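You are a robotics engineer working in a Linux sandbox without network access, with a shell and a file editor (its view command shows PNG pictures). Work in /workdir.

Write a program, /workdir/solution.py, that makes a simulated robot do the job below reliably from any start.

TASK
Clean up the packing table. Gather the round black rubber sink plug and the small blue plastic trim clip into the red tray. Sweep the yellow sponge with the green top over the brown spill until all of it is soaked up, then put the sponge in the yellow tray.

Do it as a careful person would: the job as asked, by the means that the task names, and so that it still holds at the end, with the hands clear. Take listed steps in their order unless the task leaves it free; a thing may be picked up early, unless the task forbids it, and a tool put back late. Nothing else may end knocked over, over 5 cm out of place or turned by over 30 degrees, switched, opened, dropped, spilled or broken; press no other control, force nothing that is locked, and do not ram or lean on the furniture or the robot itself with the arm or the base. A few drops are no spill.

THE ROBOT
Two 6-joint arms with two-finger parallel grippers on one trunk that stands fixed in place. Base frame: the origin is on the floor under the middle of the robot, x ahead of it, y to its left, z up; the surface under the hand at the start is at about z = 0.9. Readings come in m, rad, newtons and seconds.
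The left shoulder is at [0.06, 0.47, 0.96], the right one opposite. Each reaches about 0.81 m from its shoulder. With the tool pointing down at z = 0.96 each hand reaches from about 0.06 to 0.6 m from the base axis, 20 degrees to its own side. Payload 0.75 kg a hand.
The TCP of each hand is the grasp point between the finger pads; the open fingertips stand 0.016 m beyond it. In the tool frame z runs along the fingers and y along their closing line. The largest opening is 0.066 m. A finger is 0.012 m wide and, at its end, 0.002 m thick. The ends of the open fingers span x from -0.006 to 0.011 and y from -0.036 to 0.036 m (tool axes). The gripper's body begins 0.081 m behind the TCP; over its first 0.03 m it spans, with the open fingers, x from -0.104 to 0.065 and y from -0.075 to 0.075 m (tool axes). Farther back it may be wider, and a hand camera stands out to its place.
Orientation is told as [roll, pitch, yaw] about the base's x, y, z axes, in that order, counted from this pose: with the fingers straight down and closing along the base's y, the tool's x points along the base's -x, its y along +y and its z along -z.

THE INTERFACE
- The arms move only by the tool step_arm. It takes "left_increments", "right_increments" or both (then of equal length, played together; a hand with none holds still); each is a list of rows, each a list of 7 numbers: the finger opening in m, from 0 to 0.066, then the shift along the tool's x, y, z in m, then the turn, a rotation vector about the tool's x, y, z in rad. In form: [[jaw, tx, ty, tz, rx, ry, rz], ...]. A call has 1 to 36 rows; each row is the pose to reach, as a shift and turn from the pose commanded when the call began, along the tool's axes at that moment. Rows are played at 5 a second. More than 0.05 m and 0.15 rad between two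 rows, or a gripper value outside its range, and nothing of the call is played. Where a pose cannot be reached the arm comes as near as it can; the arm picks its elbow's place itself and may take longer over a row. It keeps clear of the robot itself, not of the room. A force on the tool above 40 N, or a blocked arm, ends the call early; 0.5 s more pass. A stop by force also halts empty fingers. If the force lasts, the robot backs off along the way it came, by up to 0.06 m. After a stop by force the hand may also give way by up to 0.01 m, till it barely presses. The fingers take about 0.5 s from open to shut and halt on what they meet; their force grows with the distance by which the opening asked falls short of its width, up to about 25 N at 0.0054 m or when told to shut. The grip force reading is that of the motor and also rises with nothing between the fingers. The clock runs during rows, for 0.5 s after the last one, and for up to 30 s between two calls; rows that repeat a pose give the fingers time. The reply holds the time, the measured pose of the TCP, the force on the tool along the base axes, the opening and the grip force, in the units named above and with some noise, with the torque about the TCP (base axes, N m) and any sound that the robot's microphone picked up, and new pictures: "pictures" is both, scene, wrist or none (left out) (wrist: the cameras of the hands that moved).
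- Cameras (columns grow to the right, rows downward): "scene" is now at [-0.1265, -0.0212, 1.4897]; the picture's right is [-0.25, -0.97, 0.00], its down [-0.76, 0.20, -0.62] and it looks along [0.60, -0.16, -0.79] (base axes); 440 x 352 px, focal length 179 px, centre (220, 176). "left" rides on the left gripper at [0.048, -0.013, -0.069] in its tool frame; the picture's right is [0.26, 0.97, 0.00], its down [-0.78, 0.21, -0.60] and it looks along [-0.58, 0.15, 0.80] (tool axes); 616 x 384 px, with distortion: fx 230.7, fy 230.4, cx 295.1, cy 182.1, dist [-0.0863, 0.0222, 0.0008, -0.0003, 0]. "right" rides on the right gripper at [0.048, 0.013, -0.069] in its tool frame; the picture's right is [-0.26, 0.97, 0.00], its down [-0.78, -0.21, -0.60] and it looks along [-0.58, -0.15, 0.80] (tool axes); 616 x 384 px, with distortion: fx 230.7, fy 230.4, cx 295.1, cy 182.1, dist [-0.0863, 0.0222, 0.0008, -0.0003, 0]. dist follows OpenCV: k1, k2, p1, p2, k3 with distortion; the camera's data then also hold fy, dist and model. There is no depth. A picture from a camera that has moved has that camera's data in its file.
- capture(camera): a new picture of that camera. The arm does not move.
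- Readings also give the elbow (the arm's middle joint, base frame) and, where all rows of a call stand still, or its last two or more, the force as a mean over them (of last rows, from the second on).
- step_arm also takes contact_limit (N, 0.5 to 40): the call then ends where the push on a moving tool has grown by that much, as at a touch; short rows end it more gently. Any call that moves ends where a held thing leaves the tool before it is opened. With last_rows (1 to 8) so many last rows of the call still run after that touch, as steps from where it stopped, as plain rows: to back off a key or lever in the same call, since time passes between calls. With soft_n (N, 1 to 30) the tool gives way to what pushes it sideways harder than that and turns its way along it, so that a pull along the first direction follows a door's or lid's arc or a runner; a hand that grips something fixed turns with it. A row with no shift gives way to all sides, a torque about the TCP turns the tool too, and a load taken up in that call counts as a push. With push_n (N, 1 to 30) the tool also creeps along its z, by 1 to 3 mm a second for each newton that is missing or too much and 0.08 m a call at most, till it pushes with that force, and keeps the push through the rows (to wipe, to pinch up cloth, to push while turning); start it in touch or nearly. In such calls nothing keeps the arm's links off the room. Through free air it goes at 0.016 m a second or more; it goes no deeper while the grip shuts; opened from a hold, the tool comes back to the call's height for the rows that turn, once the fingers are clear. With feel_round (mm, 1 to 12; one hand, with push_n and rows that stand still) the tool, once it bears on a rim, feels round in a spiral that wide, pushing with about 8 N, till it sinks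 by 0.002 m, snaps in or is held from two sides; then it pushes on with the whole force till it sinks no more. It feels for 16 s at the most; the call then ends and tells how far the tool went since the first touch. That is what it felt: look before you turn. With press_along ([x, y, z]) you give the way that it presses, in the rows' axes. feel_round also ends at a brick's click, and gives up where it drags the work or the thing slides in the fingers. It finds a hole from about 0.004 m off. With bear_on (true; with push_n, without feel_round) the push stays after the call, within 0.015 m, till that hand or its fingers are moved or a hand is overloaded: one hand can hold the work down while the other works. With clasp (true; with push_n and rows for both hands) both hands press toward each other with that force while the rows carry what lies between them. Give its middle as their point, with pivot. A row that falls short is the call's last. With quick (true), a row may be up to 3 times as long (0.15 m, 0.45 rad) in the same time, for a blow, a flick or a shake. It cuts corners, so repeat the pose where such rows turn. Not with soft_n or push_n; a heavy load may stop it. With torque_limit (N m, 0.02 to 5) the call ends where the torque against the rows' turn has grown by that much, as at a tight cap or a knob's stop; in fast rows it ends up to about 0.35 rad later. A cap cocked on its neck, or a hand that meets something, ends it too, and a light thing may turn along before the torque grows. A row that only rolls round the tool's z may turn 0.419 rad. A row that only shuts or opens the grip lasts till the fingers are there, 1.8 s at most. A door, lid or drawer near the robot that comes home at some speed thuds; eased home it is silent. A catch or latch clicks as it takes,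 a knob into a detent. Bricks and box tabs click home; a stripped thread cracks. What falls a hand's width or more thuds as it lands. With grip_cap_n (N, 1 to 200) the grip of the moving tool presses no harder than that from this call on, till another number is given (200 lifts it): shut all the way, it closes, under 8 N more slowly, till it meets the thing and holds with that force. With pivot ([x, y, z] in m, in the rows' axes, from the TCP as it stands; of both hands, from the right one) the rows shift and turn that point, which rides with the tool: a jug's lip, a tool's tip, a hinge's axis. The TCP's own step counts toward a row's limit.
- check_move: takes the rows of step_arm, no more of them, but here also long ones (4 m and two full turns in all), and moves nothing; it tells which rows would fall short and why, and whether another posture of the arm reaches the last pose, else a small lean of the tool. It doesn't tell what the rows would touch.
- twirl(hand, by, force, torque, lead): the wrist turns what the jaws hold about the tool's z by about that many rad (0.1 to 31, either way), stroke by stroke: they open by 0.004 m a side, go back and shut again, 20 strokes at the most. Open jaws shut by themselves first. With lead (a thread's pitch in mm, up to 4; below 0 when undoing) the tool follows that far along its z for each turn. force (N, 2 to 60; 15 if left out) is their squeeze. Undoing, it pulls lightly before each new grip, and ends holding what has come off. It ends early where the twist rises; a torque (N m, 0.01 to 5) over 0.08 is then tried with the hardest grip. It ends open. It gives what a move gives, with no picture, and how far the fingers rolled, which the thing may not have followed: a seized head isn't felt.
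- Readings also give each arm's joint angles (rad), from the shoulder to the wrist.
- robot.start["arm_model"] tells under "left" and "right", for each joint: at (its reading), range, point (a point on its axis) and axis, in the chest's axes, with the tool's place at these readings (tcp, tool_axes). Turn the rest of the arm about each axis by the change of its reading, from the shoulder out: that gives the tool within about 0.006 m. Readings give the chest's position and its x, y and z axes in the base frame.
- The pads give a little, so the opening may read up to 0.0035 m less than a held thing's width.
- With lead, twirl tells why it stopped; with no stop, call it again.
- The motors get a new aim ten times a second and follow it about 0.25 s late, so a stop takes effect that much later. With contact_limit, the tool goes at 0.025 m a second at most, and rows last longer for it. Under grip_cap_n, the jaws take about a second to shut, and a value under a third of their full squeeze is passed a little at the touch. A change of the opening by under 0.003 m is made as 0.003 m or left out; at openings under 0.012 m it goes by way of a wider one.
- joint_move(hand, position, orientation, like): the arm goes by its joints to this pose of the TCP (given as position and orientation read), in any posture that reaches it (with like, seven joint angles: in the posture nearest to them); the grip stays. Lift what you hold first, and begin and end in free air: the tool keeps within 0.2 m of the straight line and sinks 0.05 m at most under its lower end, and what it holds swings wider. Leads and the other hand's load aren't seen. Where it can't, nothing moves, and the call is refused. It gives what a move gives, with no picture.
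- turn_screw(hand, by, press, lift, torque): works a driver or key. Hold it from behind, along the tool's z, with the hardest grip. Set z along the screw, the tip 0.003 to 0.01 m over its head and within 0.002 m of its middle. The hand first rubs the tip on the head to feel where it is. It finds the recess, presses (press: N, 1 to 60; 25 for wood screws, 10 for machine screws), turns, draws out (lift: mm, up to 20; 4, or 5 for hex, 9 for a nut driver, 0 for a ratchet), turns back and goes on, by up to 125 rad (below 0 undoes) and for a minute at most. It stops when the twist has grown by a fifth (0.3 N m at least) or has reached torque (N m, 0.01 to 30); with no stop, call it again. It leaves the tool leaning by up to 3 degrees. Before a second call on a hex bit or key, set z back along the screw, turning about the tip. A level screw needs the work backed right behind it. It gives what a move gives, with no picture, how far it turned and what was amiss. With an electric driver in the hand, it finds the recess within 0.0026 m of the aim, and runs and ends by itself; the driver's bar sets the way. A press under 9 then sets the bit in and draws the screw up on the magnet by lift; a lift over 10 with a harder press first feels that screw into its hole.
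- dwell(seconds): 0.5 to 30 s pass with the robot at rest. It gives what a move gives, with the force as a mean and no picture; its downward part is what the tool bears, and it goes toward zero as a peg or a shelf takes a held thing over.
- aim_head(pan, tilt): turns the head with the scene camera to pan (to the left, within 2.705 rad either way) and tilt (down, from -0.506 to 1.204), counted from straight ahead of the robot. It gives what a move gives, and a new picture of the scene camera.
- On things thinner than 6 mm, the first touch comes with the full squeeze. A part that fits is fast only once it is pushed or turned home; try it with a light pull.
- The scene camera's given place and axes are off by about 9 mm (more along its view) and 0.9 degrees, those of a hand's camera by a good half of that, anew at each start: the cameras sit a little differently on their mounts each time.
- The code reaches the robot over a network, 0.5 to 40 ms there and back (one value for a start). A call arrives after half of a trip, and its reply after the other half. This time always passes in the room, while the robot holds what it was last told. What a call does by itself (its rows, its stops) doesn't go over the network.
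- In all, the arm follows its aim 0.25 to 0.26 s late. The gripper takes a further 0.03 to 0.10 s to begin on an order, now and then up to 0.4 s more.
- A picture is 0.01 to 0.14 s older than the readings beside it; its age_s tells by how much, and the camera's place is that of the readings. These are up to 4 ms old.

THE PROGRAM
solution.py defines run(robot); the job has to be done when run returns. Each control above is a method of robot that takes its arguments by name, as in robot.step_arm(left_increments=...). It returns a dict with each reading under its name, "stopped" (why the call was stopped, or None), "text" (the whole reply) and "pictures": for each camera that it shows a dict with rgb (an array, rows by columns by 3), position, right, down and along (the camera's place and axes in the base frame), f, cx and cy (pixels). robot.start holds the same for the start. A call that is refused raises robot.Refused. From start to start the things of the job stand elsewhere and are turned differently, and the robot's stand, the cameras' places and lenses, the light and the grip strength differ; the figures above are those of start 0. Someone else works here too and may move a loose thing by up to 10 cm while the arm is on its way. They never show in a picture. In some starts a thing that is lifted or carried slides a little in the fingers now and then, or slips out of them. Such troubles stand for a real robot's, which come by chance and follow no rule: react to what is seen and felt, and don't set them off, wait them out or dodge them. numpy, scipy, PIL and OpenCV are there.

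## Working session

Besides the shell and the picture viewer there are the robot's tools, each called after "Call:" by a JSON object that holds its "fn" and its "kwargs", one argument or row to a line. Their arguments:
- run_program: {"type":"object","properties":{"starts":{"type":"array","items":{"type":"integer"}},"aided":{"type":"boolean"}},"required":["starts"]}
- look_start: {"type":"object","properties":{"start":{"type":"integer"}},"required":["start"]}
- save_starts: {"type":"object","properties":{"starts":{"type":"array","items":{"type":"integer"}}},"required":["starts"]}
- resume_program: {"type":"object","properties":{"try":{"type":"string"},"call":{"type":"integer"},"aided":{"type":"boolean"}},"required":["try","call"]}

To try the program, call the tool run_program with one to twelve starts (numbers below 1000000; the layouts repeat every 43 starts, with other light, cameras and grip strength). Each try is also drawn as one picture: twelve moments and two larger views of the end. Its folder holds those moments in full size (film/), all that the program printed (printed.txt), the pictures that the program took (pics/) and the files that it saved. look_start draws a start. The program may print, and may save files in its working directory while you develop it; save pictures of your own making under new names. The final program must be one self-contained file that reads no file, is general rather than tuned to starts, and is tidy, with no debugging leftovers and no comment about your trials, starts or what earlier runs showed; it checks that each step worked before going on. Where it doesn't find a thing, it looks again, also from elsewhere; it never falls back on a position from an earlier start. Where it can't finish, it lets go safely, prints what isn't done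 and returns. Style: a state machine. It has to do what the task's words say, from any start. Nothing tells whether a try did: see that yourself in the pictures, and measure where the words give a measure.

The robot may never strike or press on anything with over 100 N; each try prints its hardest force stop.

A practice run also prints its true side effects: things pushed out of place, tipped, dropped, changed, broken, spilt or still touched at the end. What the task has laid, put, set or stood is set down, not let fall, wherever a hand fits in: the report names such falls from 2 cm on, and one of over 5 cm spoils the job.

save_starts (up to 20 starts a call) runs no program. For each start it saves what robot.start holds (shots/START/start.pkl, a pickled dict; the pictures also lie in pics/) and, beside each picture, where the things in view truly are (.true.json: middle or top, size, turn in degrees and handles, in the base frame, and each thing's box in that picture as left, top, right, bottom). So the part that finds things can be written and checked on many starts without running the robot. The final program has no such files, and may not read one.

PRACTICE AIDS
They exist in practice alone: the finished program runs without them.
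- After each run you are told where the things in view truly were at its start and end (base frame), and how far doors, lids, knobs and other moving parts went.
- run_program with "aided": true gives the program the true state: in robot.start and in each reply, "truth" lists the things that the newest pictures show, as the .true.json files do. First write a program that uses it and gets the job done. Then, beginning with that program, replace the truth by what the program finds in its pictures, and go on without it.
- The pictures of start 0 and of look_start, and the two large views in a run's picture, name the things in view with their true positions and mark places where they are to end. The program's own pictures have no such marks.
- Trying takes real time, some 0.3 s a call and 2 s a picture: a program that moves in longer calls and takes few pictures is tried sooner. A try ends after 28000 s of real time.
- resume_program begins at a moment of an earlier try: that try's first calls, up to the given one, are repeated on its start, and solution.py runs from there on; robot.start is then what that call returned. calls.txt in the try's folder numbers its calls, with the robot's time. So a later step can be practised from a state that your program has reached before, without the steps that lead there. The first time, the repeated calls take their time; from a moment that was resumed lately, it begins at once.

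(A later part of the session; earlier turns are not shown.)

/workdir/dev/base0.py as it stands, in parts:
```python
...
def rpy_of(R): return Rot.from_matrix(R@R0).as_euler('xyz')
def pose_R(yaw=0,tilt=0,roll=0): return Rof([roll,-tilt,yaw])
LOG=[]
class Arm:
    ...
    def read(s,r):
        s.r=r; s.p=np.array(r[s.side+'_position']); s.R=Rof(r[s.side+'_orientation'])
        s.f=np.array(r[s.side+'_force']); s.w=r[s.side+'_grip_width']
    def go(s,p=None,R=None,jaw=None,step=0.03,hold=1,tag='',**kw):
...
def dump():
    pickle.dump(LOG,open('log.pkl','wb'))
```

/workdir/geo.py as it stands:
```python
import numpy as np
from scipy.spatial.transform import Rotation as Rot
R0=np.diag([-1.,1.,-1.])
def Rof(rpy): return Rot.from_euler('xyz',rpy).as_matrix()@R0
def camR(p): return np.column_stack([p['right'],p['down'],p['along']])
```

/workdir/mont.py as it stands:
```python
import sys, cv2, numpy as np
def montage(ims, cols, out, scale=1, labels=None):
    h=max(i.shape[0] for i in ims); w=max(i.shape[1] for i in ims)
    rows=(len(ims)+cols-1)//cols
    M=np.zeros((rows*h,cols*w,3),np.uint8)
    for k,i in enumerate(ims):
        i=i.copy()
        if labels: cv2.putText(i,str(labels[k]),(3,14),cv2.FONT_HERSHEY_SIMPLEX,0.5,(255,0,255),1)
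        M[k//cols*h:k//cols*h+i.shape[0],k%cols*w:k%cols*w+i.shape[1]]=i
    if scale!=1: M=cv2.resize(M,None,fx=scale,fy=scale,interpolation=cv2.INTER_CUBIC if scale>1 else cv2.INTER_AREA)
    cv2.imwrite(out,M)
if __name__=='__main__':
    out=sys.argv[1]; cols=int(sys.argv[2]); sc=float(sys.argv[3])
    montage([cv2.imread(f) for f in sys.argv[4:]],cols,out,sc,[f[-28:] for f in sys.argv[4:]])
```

View /workdir/tmp/b.png

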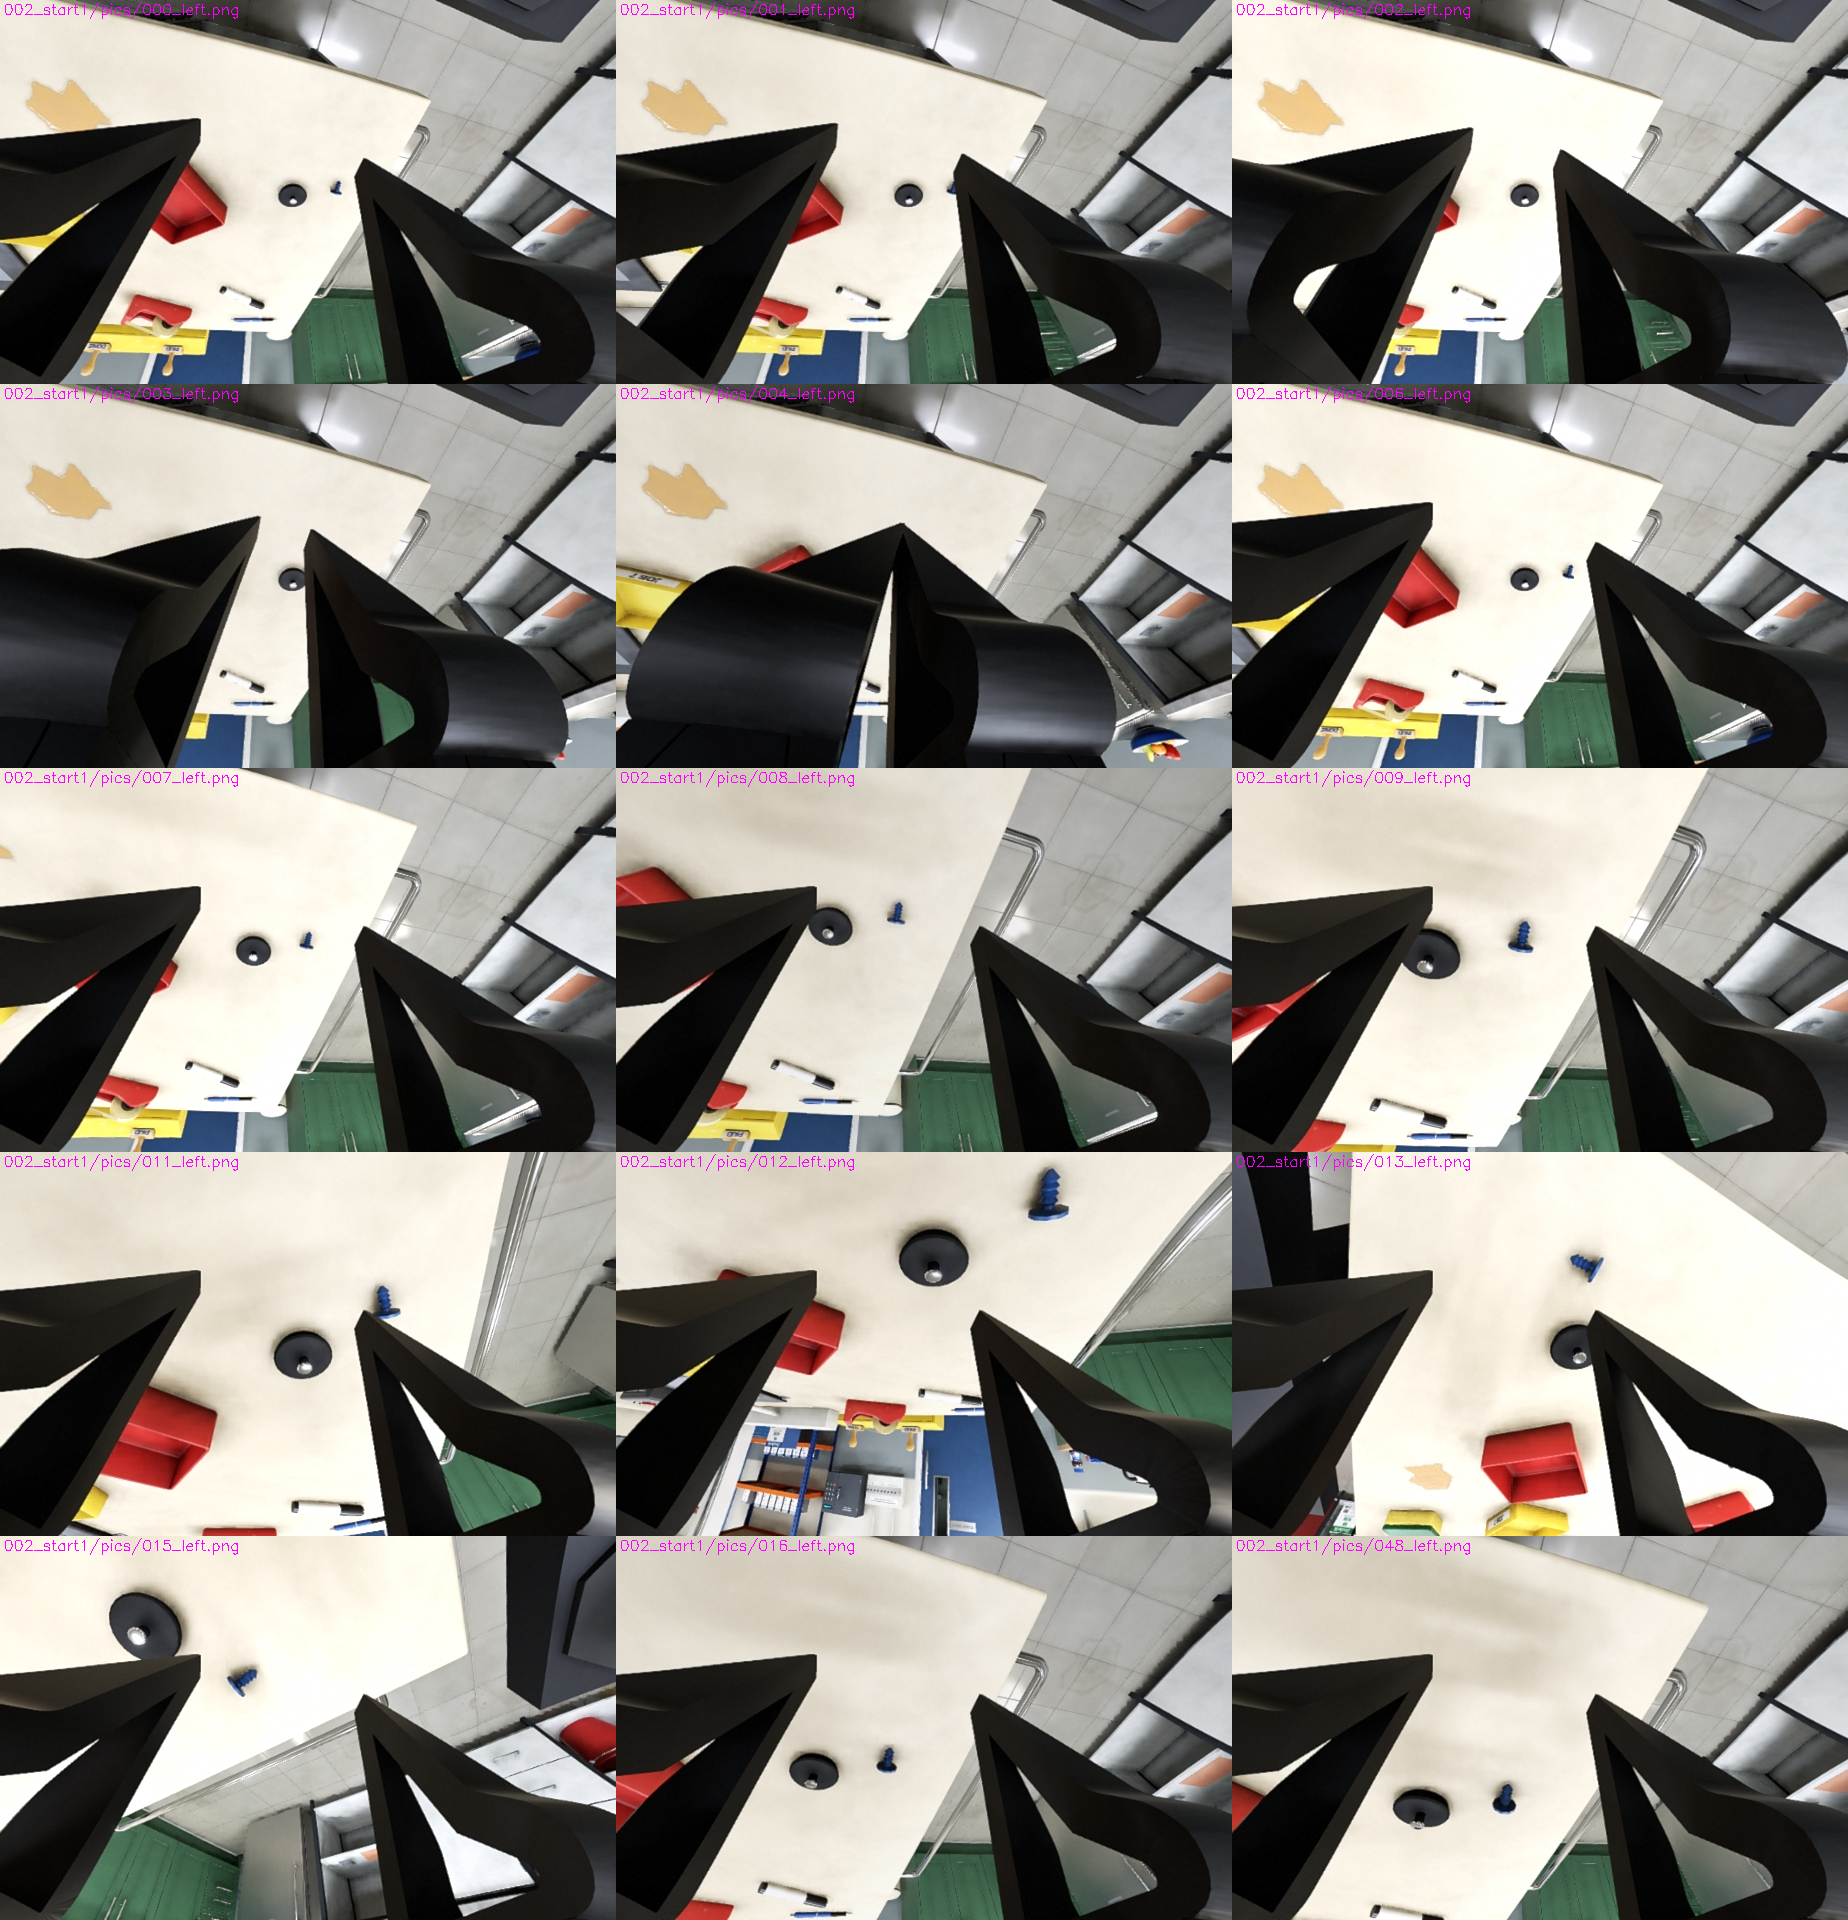

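```bash
cd /workdir; cat >> geo.py <<'E'
import cv2
def Kof(p): return np.array([[p['f'],0,p['cx']],[0,p.get('fy',p['f']),p['cy']],[0,0,1.]])
def distof(p): return np.array(p.get('dist',np.zeros(5)),float)
def rays(p,uv):
    uv=np.asarray(uv,float).reshape(-1,1,2)
    n=cv2.undistortPointsIter(uv,Kof(p),distof(p),None,None,(3,30,1e-8)).reshape(-1,2)
    return np.c_[n,np.ones(len(n))]
def proj(p,X,pos=None,R=None):
    pos=p['position'] if pos is None else pos; R=camR(p) if R is None else R
    c=(np.asarray(X,float).reshape(-1,3)-pos)@R
    return cv2.projectPoints(c,np.zeros(3),np.zeros(3),Kof(p),distof(p))[0].reshape(-1,2)
def onplane(p,uv,z):
    d=rays(p,uv)@camR(p).T
    return p['position']+d*((z-p['position'][2])/d[:,2])[:,None]
np.set_printoptions(precision=4,suppress=True,linewidth=200)
E
python3 -c "
import pickle
from geo import *
L=pickle.load(open('runs/002_start1/log.pkl','rb'))
for e in L:
    r=e['r']
    if 'left' not in r.get('pictures',{}): continue
    p=r['pictures']['left']; im=p['rgb'].astype(int)
    m=((im[...,2]>im[...,0]+25)&(im[...,2]>im[...,1]+15)).astype(np.uint8)
    n,lab,st,c=cv2.connectedComponentsWithStats(m)
    t=proj(p,[0.464,0.32,0.909])[0]
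    k=[i for i in range(1,n) if st[i,4]>30]
    k=min(k,key=lambda i:np.linalg.norm(c[i]-t))
    print(e['tag'],r['left_position'],r['left_orientation'],t,c[k],(onplane(p,c[k],0.909)[0]-[0.464,0.32,0.909])*1000)
print(L[-1]['r']['truth'])
"; python3 -c "
import cv2,numpy as np
from mont import montage
ims=[]
for f,(x,y,s) in [('000',(150,90,80)),('000',(330,130,80)),('004',(245,110,80)),('012',(270,60,100)),('012',(390,0,80)),('048',(150,230,90)),('048',(235,220,80)),('015',(205,105,80))]:
    im=cv2.imread(f'runs/002_start1/pics/{f}_left.png')[y:y+s,x:x+s]
    im=(255*(im/255.)**0.5).astype(np.uint8)
    ims.append(cv2.resize(im,(360,360),interpolation=cv2.INTER_CUBIC))
montage(ims,4,'tmp/a.png')
"
```

```text
start [0.3051, 0.1817, 1.1267] [0.007, 0.007, 0.0] [350.5675 195.1268] [336.9818 188.8   ] [ -6.728  -26.3859   0.    ]
jaw [0.3052, 0.1815, 1.1267] [0.007, 0.007, 0.0] [350.6919 195.124 ] [336.4762 189.881 ] [ -4.4162 -26.5873   0.    ]
jaw [0.3052, 0.1815, 1.1267] [0.007, 0.007, 0.0] [350.7093 195.1333] [247.8257 319.4771] [510.8321 -99.4679   0.    ]
jaw [0.3052, 0.1815, 1.1268] [0.007, 0.007, 0.0] [350.7166 195.1039] [247.7455 319.5   ] [511.3399 -99.6775   0.    ]
jaw [0.3052, 0.1815, 1.1268] [0.007, 0.007, 0.0] [350.7321 195.1211] [250.2444 319.5   ] [509.1063 -92.7309   0.    ]
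jaw [0.3052, 0.1815, 1.1268] [0.007, 0.007, 0.0] [350.7518 195.1308] [337.2295 188.7049] [ -6.9295 -26.3714   0.    ]
pose [0.3516, 0.2483, 1.0934] [0.012, 0.016, 0.002] [322.6438 176.9681] [306.913  173.6413] [  0.1403 -22.0578   0.    ]
pose [0.3993, 0.3003, 1.0582] [-0.008, -0.009, 0.002] [298.4209 147.0101] [280.9018 146.8098] [  4.6837 -18.0758   0.    ]
pose [0.4193, 0.2985, 0.9849] [-0.007, -0.009, 0.004] [307.364  171.3445] [289.9594 171.4187] [  3.5758 -12.7332   0.    ]
pose [0.4175, 0.2523, 0.9808] [-0.009, -0.005, -0.492] [403.5176 153.8109] [385.4987 152.7109] [ -3.7245 -12.7529   0.    ]
pose [0.451, 0.2485, 0.9912] [-0.009, -0.475, -0.497] [452.2327  49.905 ] [433.1131  46.7261] [-3.1807 -9.8554  0.    ]
pose [0.4179, 0.3, 1.0011] [-0.003, -0.012, -1.398] [367.1145 102.8039] [354.617  113.2398] [ -3.7942 -10.3483   0.    ]
pose [0.4185, 0.3002, 1.0012] [-0.009, 0.007, 0.79] [257.9995 152.1533] [242.4567 144.9827] [  6.9356 -11.3587   0.    ]
pose [0.3521, 0.2978, 0.995] [0.002, 0.018, 0.01] [285.4631 224.3905] [271.435  226.1808] [  5.9965 -12.5487   0.    ]
low [0.3492, 0.2977, 0.953] [-0.007, 0.0, 0.003] [284.935  260.9772] [273.7826 259.8758] [ 1.0614 -9.2666  0.    ]
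touch [0.3518, 0.2966, 0.9183] [-0.019, -0.019, -0.012] [288.2592 298.6325] [277.9426 305.512 ] [13.2393 -4.8722  0.    ]
contact [0.3503, 0.2991, 0.9504] [0.002, 0.014, 0.0] [283.5827 264.92  ] [271.9133 263.6474] [ 0.7019 -9.5535  0.    ]
[{'name': 'trim clip', 'centre': [0.464, 0.32, 0.909], 'size': [0.024, 0.023, 0.019], 'yaw': -179.0, 'tilt': 0, 'foot_top_z': [0.9, 0.919]}, {'name': 'parts tray', 'centre': [0.539, 0.078, 0.92], 'size': [0.11, 0.11, 0.04], 'yaw': 39.0, 'tilt': 0, 'foot_top_z': [0.9, 0.94]}, {'name': 'sink plug', 'centre': [0.496, 0.253, 0.91], 'size': [0.047, 0.047, 0.021], 'yaw': -90.0, 'tilt': 0, 'foot_top_z': [0.9, 0.921]}, {'name': 'sponge', 'centre': [0.421, -0.244, 0.916], 'corners': [[0.368, -0.237, 0.929], [0.394, -0.291, 0.903], [0.475, -0.251, 0.903], [0.448, -0.197, 0.917]], 'top_z': 0.932}, {'name': 'parts tray', 'centre': [0.622, -0.154, 0.915], 'size': [0.12, 0.12, 0.03], 'yaw': -99.0, 'tilt': 0, 'foot_top_z': [0.9, 0.93]}, {'name': 'brake pad box', 'centre': [0.43, -0.4, 0.937], 'size': [0.16, 0.09, 0.075], 'yaw': -86.0, 'tilt': 0, 'foot_top_z': [0.9, 0.975]}, {'name': 'oil filter box', 'centre': [0.497, 0.288, 0.532], 'size': [0.085, 0.085, 0.105], 'yaw': -90.0, 'tilt': 0, 'foot_top_z': [0.48, 0.585]}]
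```

View /workdir/tmp/a.png

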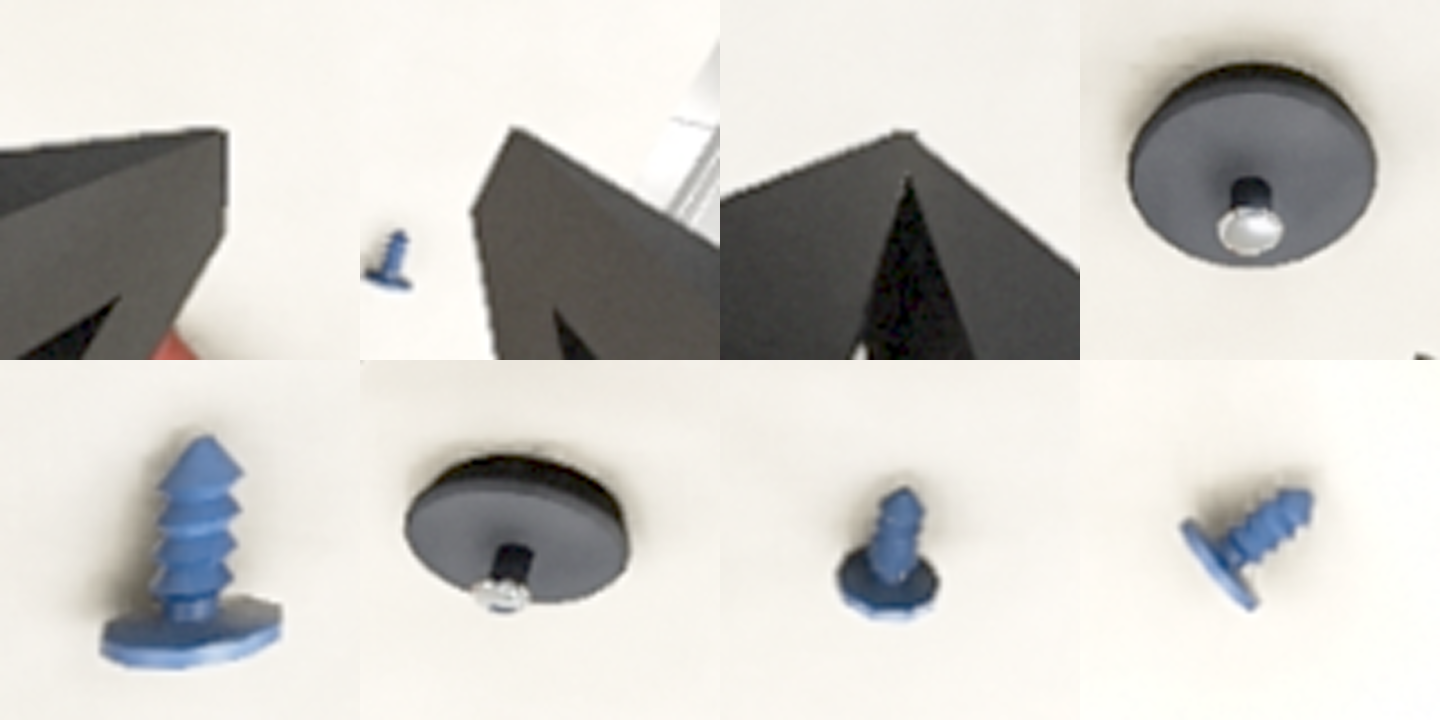

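```bash
cd /workdir; cat > dev/tips.py <<'E'
import sys; sys.path.insert(0,'/workdir')
import pickle
from geo import *
def tips(p,side):
    g=p['rgb'].max(2).astype(np.float32)
    g=cv2.resize(g,None,fx=4,fy=4,interpolation=cv2.INTER_LINEAR)
    m=(g<115).astype(np.uint8)
    n,lab=cv2.connectedComponents(m)
    out=[]
    for sx in (1,-1):
        x0,x1=(130,300) if sx==1 else (300,460)
        sub=m[4*90:4*200,4*x0:4*x1]
        n,lab,st,c=cv2.connectedComponentsWithStats(sub)
        k=1+np.argmax(st[1:,4])
        y,x=np.nonzero(lab==k)
        d=(0.7*sx,-0.7) if (sx==1)==(side=='left') else (0.3*sx,-0.95)
        i=np.argmax(x*d[0]+y*d[1])
        out.append([(x[i]+0.5)/4-0.5+x0,(y[i]+0.5)/4-0.5+90])
    return np.array(out)
if __name__=='__main__':
  for side in ('left','right'):
    A=[]
    for i in range(20):
        s=pickle.load(open(f'shots/{i}/start.pkl','rb'))
        p=s['pictures'][side]; R=Rof(s[side+'_orientation'])
        t=tips(p,side)
        d=rays(p,t)@camR(p).T@R
        c=R.T@(p['position']-s[side+'_position'])
        # solve a*d0 - b*d1 = +-[0,w,0]
        M=np.column_stack([d[0],-d[1]]); sol,res,_,_=np.linalg.lstsq(M,[0,-0.066,0],rcond=None)
        mid=c+(sol[0]*d[0]+sol[1]*d[1])/2
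        print(side,i,t.ravel().round(1),(mid*1000).round(1),((M@sol-[0,-0.066,0])*1000).round(2))
        if res<4e-6: A.append(mid)
    print(np.median(A,0),np.std(A,0))
E
python3 dev/tips.py
```

```text
left 0 [202.1 107.4 366.9 148.1] [12.2 -6.  13.8] [0.18 0.   0.08]
left 1 [199.6 118.9 363.6 158.1] [ 8.7 -5.9 12.2] [0.04 0.   0.02]
left 2 [219.4 123.9 376.9 163.4] [ 7.2  1.2 13.3] [0.78 0.01 0.38]
left 3 [274.6 154.1 374.4 154.4] [-16.6  24.3  56.4] [-12.38   3.3   -7.32]
left 4 [205.4 114.9 359.9 151.6] [ 7.7 -5.9 18.3] [-0.26  0.   -0.12]
left 5 [209.9  92.6 388.1 141.1] [20.3 -1.9  8.5] [0.87 0.01 0.31]
left 6 [254.6 135.9 379.1 165.9] [-3.1 13.9 32. ] [0.16 0.   0.08]
left 7 [232.1 141.1 378.9 175.4] [ 0.5  6.2 15.6] [0.17 0.   0.1 ]
left 8 [231.1 112.9 383.9 150.9] [10.9  4.4 18.1] [-0.04  0.   -0.02]
left 9 [214.4 131.1 299.6  89.6] [  1.7 -21.9  52.9] [-30.68  25.54  -9.61]
left 10 [225.9 133.6 380.9 169.1] [ 4.6  4.1 13.1] [-0.43  0.   -0.23]
left 11 [220.4 126.6 299.6  89.6] [ -1.5 -21.8  65.2] [-30.52  24.81  -9.51]
left 12 [243.9 154.9 360.9 165.6] [-14.3   8.7  38.9] [-7.48  1.18 -4.52]
left 13 [215.4 131.6 372.1 170.1] [ 4.5  0.1 12.3] [0.68 0.01 0.36]
left 14 [227.1 128.1 379.6 167.4] [ 5.1  3.9 14.2] [1.1  0.02 0.55]
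left 15 [224.1 113.9 369.9 149.6] [ 7.7  0.2 23.5] [-0.04  0.   -0.02]
left 16 [227.1 118.6 374.9 154.4] [ 7.2  2.3 20.7] [-0.21  0.   -0.09]
left 17 [218.6 118.9 377.9 158.4] [ 9.1  0.6 13.8] [0.35 0.   0.16]
left 18 [207.4 127.9 374.1 166.9] [ 7.5 -2.2  8.4] [-0.  0. -0.]
left 19 [299.1  95.9 384.6 161.9] [ 4.5 26.6 45.8] [21.74  8.71  5.17]
[0.0075 0.0006 0.0138] [0.0051 0.0051 0.0059]
right 0 [221.1 161.9 373.4 124.9] [ 5.3  0.3 16.6] [-0.28  0.   -0.14]
right 1 [289.9  89.6 366.1 133.1] [ 1.1 19.7 55. ] [31.24 29.83 10.13]
right 2 [160.4 133.9 371.1 120.4] [23.9 -4.5 -5.7] [10.98  2.23  4.63]
right 3 [225.9 150.9 384.9 114.1] [ 9.7  4.7 15.8] [0.61 0.01 0.28]
right 4 [224.1 164.4 376.4 128.1] [ 3.9  1.7 16.2] [-0.31  0.   -0.16]
right 5 [195.9 149.4 372.4 105.4] [17.3 -0.7  7. ] [0.15 0.   0.06]
right 6 [210.1 155.4 358.6 117.1] [ 8.9 -3.7 19.6] [-0.59  0.01 -0.26]
right 7 [213.1 135.1 396.9 105.1] [18.4  6.6  7.4] [4.95 0.43 1.94]
right 8 [299.4  89.6 401.9 121.1] [ 2.  32.1 50.5] [27.34 16.21  7.72]
right 9 [299.4  89.6 375.6 108.6] [-10.1  30.2 102.9] [25.8  13.72  7.17]
right 10 [208.1 159.4 369.9 119.4] [10.  -2.  11.7] [-0.37  0.   -0.17]
right 11 [295.9  89.6 384.6 124.9] [-0.3 27.2 59. ] [29.42 20.9   8.79]
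right 12 [207.1 153.4 379.4 115.4] [13.3  0.5  8.4] [1.19 0.03 0.53]
right 13 [217.1 147.4 382.9 106.6] [13.3  4.4 13.1] [0. 0. 0.]
right 14 [249.9 159.9 372.1 109.9] [-1.1  6.7 34.7] [-9.05  1.54 -4.18]
right 15 [214.9 163.4 352.9 129.9] [-4.9 -8.7 33.1] [-0.26  0.   -0.13]
right 16 [217.4 156.9 380.9 119.9] [ 9.   2.3 11.8] [0.61 0.01 0.29]
right 17 [193.1 128.4 365.1 123.9] [17.4 -3.1 10.3] [12.67  3.01  5.42]
right 18 [260.4 160.9 378.9 120.9] [-7.9  9.3 39.9] [-5.6   0.6  -2.84]
right 19 [299.4  89.6 359.4 132.1] [-6.  20.1 67.7] [31.36 36.11  9.78]
[0.0093 0.0004 0.0144] [0.0058 0.0038 0.007 ]
```

```bash
cd /workdir; cat dev/base0.py > solution.py; cat >> solution.py <<'E'
def jm(A,p,R):
    r=A.robot.joint_move(hand=A.side,position=list(map(float,p)),orientation=list(map(float,rpy_of(R))))
    A.read(r); A.pc=np.array(p,float); A.Rc=R
    print('jm',A.side,A.p,r[A.side+'_joint angles'],r['stopped'])
def run(robot):
    L=Arm(robot,'left'); Rr=Arm(robot,'right')
    LOG.append(dict(tag='start',r=dict(robot.start)))
    Rr.go((0.36,-0.10,1.25),pose_R(0,0),tag='up')
    Rr.go((0.36,-0.02,1.25),pose_R(0,-0.25),pictures='wrist',tag='look')
    z=np.array([0,-1.,0])
    for k,x in enumerate(([0,0,-1.],[-1.,0,0],[0,0,1.])):
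        x=np.array(x); R=np.column_stack([x,np.cross(z,x),z])
        L.go((0.34,0.10,1.07),R,tag='side',step=0.03)
        L.go((0.34,-0.07,1.07),R,tag='side',step=0.03)
        r=robot.capture(camera='right'); LOG.append(dict(tag='view',r=dict(r)))
    L.go((0.34,0.10,1.1),R); 
    x=np.array([-1.,0,0]); L.go((0.34,0.20,1.1),np.column_stack([x,np.cross(z,x),z]))
    L.go((0.3,0.3,1.15),pose_R())
    yaw=0.455
    d=np.array([np.cos(yaw),np.sin(yaw),0])
    c=np.array([0.421,-0.244,0.0])
    for h,back,t in ((1.10,0.08,0),(1.04,0.02,0),(1.0,0,0),(0.965,0,0),(0.975,0.0,0.4)):
        Rr.go(c-d*back+[0,0,h],pose_R(yaw,t),pictures='wrist',tag='sponge')
    for j in (0.05,0.035,0.02,0.0):
        Rr.go(c+[0,0.15,1.05],pose_R(yaw,0),jaw=j,hold=3,pictures='wrist',tag='jaw')
    print(robot.aim_head(pan=0.0,tilt=0.85)['text'])
    dump()
E
```

```text
(no output)
```

Call:
{"fn": "run_program", "kwargs": {
  "starts": [1],
  "aided": true
}}

```text
start 1: the program ran to its end; ended at 44 s after 24 calls; force stops 0; side effects: order pads was pushed out of place; picture: runs/003_start1/film.png
truly, at the start (base frame, m): trim clip middle [0.464, 0.32, 0.909], turned -179.0 degrees; parts tray middle [0.539, 0.078, 0.92], turned 39.0 degrees; sink plug middle [0.496, 0.253, 0.91], turned -90.0 degrees; sponge middle [0.421, -0.244, 0.916]; parts tray middle [0.622, -0.154, 0.915], turned -99.0 degrees; brake pad box middle [0.43, -0.4, 0.937], turned -86.0 degrees
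truly, at the end (base frame, m): trim clip middle [0.464, 0.32, 0.909], turned -179.0 degrees; parts tray middle [0.539, 0.078, 0.92], turned 39.0 degrees; sink plug middle [0.496, 0.253, 0.91], turned -90.0 degrees; sponge middle [0.441, -0.173, 0.916]; parts tray middle [0.622, -0.154, 0.915], turned -99.0 degrees; brake pad box middle [0.485, -0.399, 0.937], turned -111.0 degrees; top packing table drawer middle [0.475, -0.355, 0.72], slid to 0.0 (shut 0.0, open 0.336); fuel filter box middle [0.43, -0.58, 0.97], turned -98.0 degrees; open job card middle [0.76, -0.38, 0.914], turned 90.0 degrees
truly, parts that move: top packing table drawer slides from 0 (shut) to 336 (open) mm: 0 at the start, 0 to 0 on the way, 0 at the end; second packing table drawer slides from 0 (shut) to 336 (open) mm: 0 at the start, 0 to 0 on the way, 0 at the end
t=[ 0.23 -0.45 -0.1 ] F=[-8.9 13.3  1.1] w=0.0659 ff=0.0 stop=None
 left t=20.7 cmd=[0.34 0.1  1.1 ] err=[ 0.4 -2.9 -8.9] rot=[0.52 0.74 0.01] F=[ 11.6 -10.6  -3.6] w=0.0659 ff=0.0 stop=None
 left t=24.2 cmd=[0.34 0.2  1.1 ] err=[ 4.1 -1.1 -3.7] rot=[ 0.05  1.32 -0.  ] F=[13.5 -5.5 -2.3] w=0.0659 ff=0.1 stop=None
 left t=27.7 cmd=[0.3  0.3  1.15] err=[-2.   2.4  3. ] rot=[-0.69 -0.12  0.17] F=[ -9.    7.6 -11.8] w=0.0659 ff=0.1 stop=None
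sponge right t=30.4 cmd=[ 0.3491 -0.2792  1.1   ] err=[-22.6391 -63.543  -96.9   ] rot=[ -0.09 -13.07  -0.09] F=[10.6  7.1  3.7] w=0.0659 ff=0.0 stop=None
sponge right t=31.8 cmd=[ 0.403  -0.2528  1.04  ] err=[-18.3348 -63.7108 -66.3   ] rot=[  0.93 -14.92  -0.36] F=[-21.3  -2.9  19.4] w=0.0659 ff=0.1 stop=None
sponge right t=32.9 cmd=[ 0.421 -0.244  1.   ] err=[ -7.5 -61.  -66.4] rot=[  0.73 -13.87  -0.27] F=[-19.2  -4.7   8.7] w=0.0655 ff=0.1 stop=None
sponge right t=34.0 cmd=[ 0.421 -0.244  0.965] err=[ 10.6 -55.4 -42.1] rot=[  2.61 -17.23  -0.32] F=[-11.6  -2.4  34.6] w=0.0652 ff=0.1 stop=None
sponge right t=35.5 cmd=[ 0.421 -0.244  0.975] err=[  8.9 -58.  -55.2] rot=[  2.46 -15.92  -0.73] F=[ 0.7  2.9 18.6] w=0.0659 ff=0.0 stop=None
jaw right t=37.8 cmd=[ 0.421 -0.094  1.05 ] err=[-18.1 -68.2 -72.2] rot=[  0.14 -13.87   0.08] F=[-10.6 -12.6  -4.8] w=0.05 ff=0.1 stop=None
jaw right t=39.4 cmd=[ 0.421 -0.094  1.05 ] err=[-17.9 -67.8 -71.9] rot=[  0.09 -13.76   0.09] F=[-10.5 -12.   -3.6] w=0.0349 ff=0.0 stop=None
jaw right t=40.9 cmd=[ 0.421 -0.094  1.05 ] err=[-18.2 -67.1 -71.7] rot=[  0.13 -13.87  -0.03] F=[-3.5 -5.6  1.6] w=0.0202 ff=0.0 stop=None
jaw right t=42.4 cmd=[ 0.421 -0.094  1.05 ] err=[-18.4 -67.  -71.5] rot=[  0.08 -13.76  -0.03] F=[ -9.9 -11.5  -3.4] w=0.0 ff=24.5 stop=None
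t: 43.5
left_position: [0.2983, 0.3019, 1.1539]
left_orientation: [-0.012, -0.004, 0.002]
left_force: [-2.5, 3.2, -4.0]
left_torque: [-0.13, -0.09, -0.04]
left_grip_width: 0.0659
left_finger_force: 0.1
left_joint angles: [0.609, -0.185, 0.0, 1.459, 0.009, 1.859, 0.613]
left_elbow: [0.0629, 0.468, 1.266]
right_position: [0.4027, -0.1609, 0.9787]
right_orientation: [-0.104, -0.216, 0.466]
right_force: [-9.9, -10.1, -3.2]
right_torque: [0.15, -0.26, 0.05]
right_grip_width: 0.0
right_finger_force: 24.4
right_joint angles: [0.808, 0.257, 0.0, 1.524, -0.183, 1.199, 0.407]
right_elbow: [0.153, -0.373, 1.2349]
chest position: [-0.0, -0.0002, 0.9599]
chest axes: [[1.0, 0.0, 0.0], [0.0, 1.0, 0.0], [0.0, 0.0, 1.0]]
head pan, tilt: [-0.002, 0.85]
```

```bash
cd /workdir; head -8 runs/003_start1/printed.txt | cut -c1-400; cat runs/003_start1/calls.txt | cut -c1-200 | head -8;  python3 mont.py tmp/b.png 3 0.8 $(ls runs/003_start1/pics/*right.png | head -9)
```

```text
up right t=0.9 cmd=[ 0.36 -0.1   1.25] err=[-64.2  13.8 -86.8] rot=[ 0.4  -0.29  0.29] F=[-5.9 -9.9 -6.2] w=0.0659 ff=0.0 stop=None
look right t=1.6 cmd=[ 0.36 -0.02  1.25] err=[-63.3 -64.9 -90.4] rot=[  0.26 -14.21   0.26] F=[-1.5 -1.1  0.2] w=0.0659 ff=0.0 stop=None
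side left t=6.0 cmd=[0.34 0.1  1.07] err=[-2.5  1.4  1.2] rot=[ 0.16 -0.14 -0.01] F=[-11.2   5.4   1.7] w=0.0659 ff=0.0 stop=None
side left t=7.9 cmd=[ 0.34 -0.07  1.07] err=[0.2 4.6 1.1] rot=[ 0.15 -0.6  -0.01] F=[-9.3 13.4  0.3] w=0.0659 ff=0.0 stop=None
side left t=11.4 cmd=[0.34 0.1  1.07] err=[ 2.3 -1.6 -8.5] rot=[ 0.45  0.69 -0.12] F=[11.5 -8.9 -5. ] w=0.0659 ff=0.1 stop=None
side left t=13.3 cmd=[ 0.34 -0.07  1.07] err=[1.5 2.8 3.4] rot=[-0.13 -0.29 -0.11] F=[-9.8 13.1  0.6] w=0.0659 ff=0.1 stop=None
side left t=16.8 cmd=[0.34 0.1  1.07] err=[ 4.8 -3.5 -7.4] rot=[0.54 0.8  0.13] F=[12.1 -9.5 -4.5] w=0.0659 ff=0.1 stop=None
side left t=18.7 cmd=[ 0.34 -0.07  1.07] err=[-1.6  2.2 -1. ] rot=[ 0.23 -0.45 -0.1 ] F=[-8.9 13.3  1.1] w=0.0659 ff=0.0 stop=None
1 0.9 s step_arm
2 1.6 s step_arm
3 6.0 s step_arm
4 7.9 s step_arm
5 7.9 s capture
6 11.4 s step_arm
7 13.3 s step_arm
8 13.3 s capture
```

View /workdir/tmp/b.png

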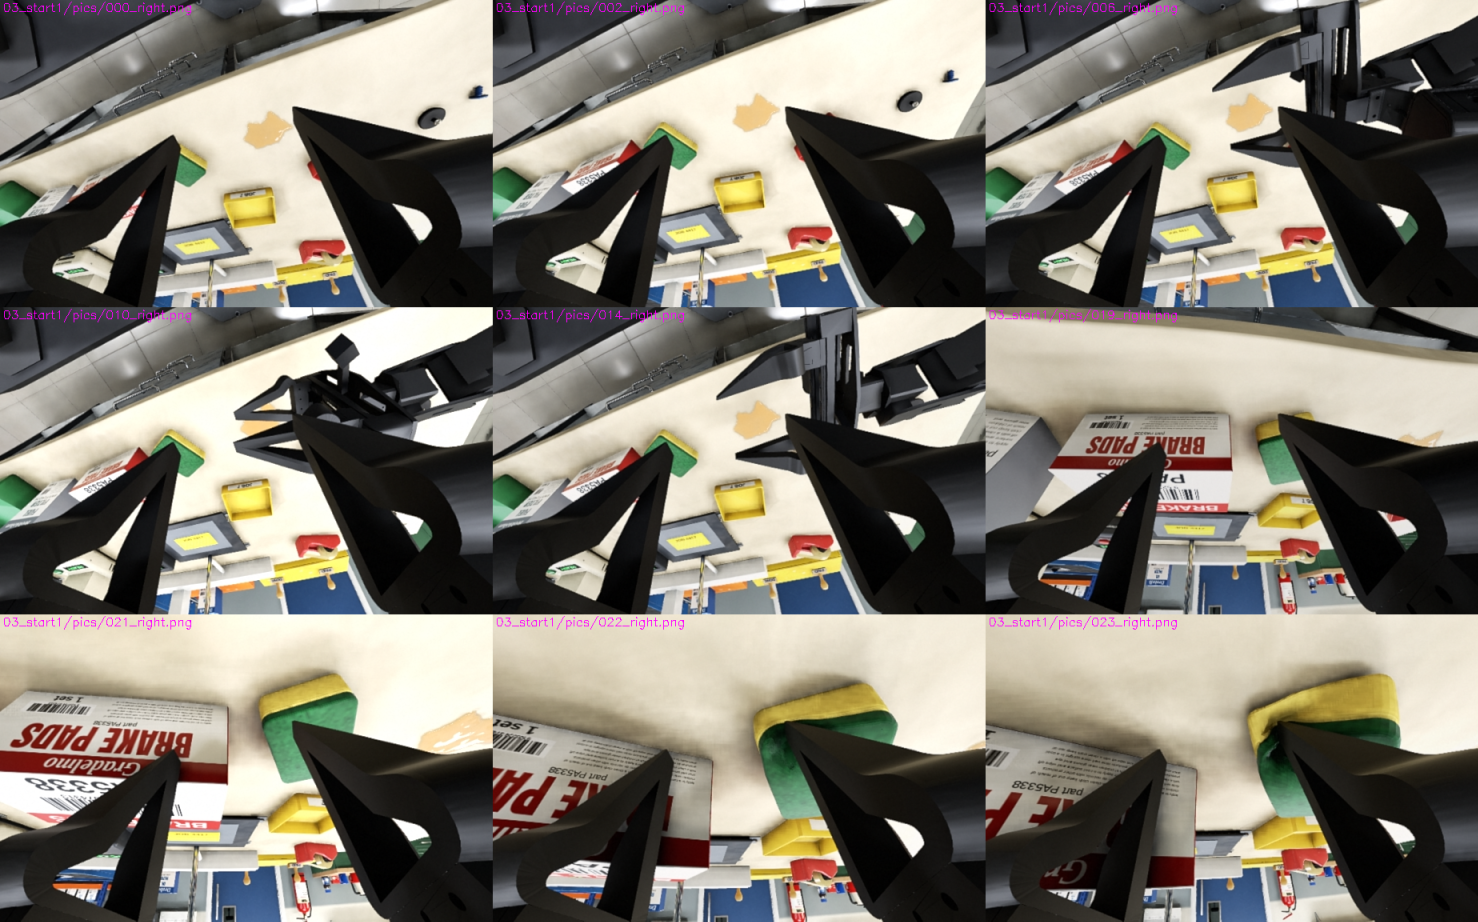

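```bash
cd /workdir; python3 -c "
import pickle
L=pickle.load(open('runs/003_start1/log.pkl','rb'))
for e in L[1:3]:
    print([l for l in e['r']['text'].split('\n') if not l.startswith(('left_','chest','head'))]); print([k for k in e['r']])
"
python3 -c "
import cv2,numpy as np
from mont import montage
ims=[]
for f in ('006','010','014'):
    im=cv2.imread(f'runs/003_start1/pics/{f}_right.png')[0:230,260:560]
    im=(255*(im/255.)**0.5).astype(np.uint8)
    ims.append(cv2.resize(im,None,fx=2,fy=2,interpolation=cv2.INTER_CUBIC))
montage(ims,3,'tmp/a.png')
"
```

```text
['t: 0.9', 'right_position: [0.2958, -0.0862, 1.1632]', 'right_orientation: [0.007, -0.005, 0.005]', 'right_force: [-5.9, -9.9, -6.2]', 'right_torque: [0.33, -0.11, -0.01]', 'right_grip_width: 0.0659', 'right_finger_force: 0.0', 'right_joint angles: [1.021, 0.553, 0.0, 0.379, -0.002, 2.203, 1.014]', 'right_elbow: [0.1689, -0.2929, 1.1841]', 'right hand out of reach, approached as far as the arm can: row 2 (row 2: joint 5 at its end (1 is at the shoulder); short by 0.024 m and 0.0 rad)', "right joints allow a turn about the tool's z of: [1.92, -4.014]"]
['stopped', 'text', 't', 'left_position', 'left_orientation', 'left_force', 'left_torque', 'left_grip_width', 'left_finger_force', 'left_joint angles', 'left_elbow', 'right_position', 'right_orientation', 'right_force', 'right_torque', 'right_grip_width', 'right_finger_force', 'right_joint angles', 'right_elbow', 'right hand out of reach, approached as far as the arm can', "right joints allow a turn about the tool's z of", 'chest position', 'chest axes', 'head pan, tilt', 'truth', 'pictures']
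['t: 1.6', 'right_position: [0.2967, -0.0849, 1.1596]', 'right_orientation: [0.004, 0.002, 0.005]', 'right_force: [-1.5, -1.1, 0.2]', 'right_torque: [0.02, -0.13, -0.04]', 'right_grip_width: 0.0659', 'right_finger_force: 0.0', 'right_joint angles: [1.019, 0.55, 0.0, 0.4, 0.003, 2.19, 1.016]', 'right_elbow: [0.169, -0.2931, 1.1849]', 'right hand out of reach, approached as far as the arm can: row 1 (row 1: joint 5 at its end (1 is at the shoulder); short by 0.025 m and 0.07 rad)', "right joints allow a turn about the tool's z of: [1.92, -4.014]"]
['stopped', 'text', 't', 'left_position', 'left_orientation', 'left_force', 'left_torque', 'left_grip_width', 'left_finger_force', 'left_joint angles', 'left_elbow', 'right_position', 'right_orientation', 'right_force', 'right_torque', 'right_grip_width', 'right_finger_force', 'right_joint angles', 'right_elbow', 'right hand out of reach, approached as far as the arm can', "right joints allow a turn about the tool's z of", 'chest position', 'chest axes', 'head pan, tilt', 'truth', 'pictures']
```

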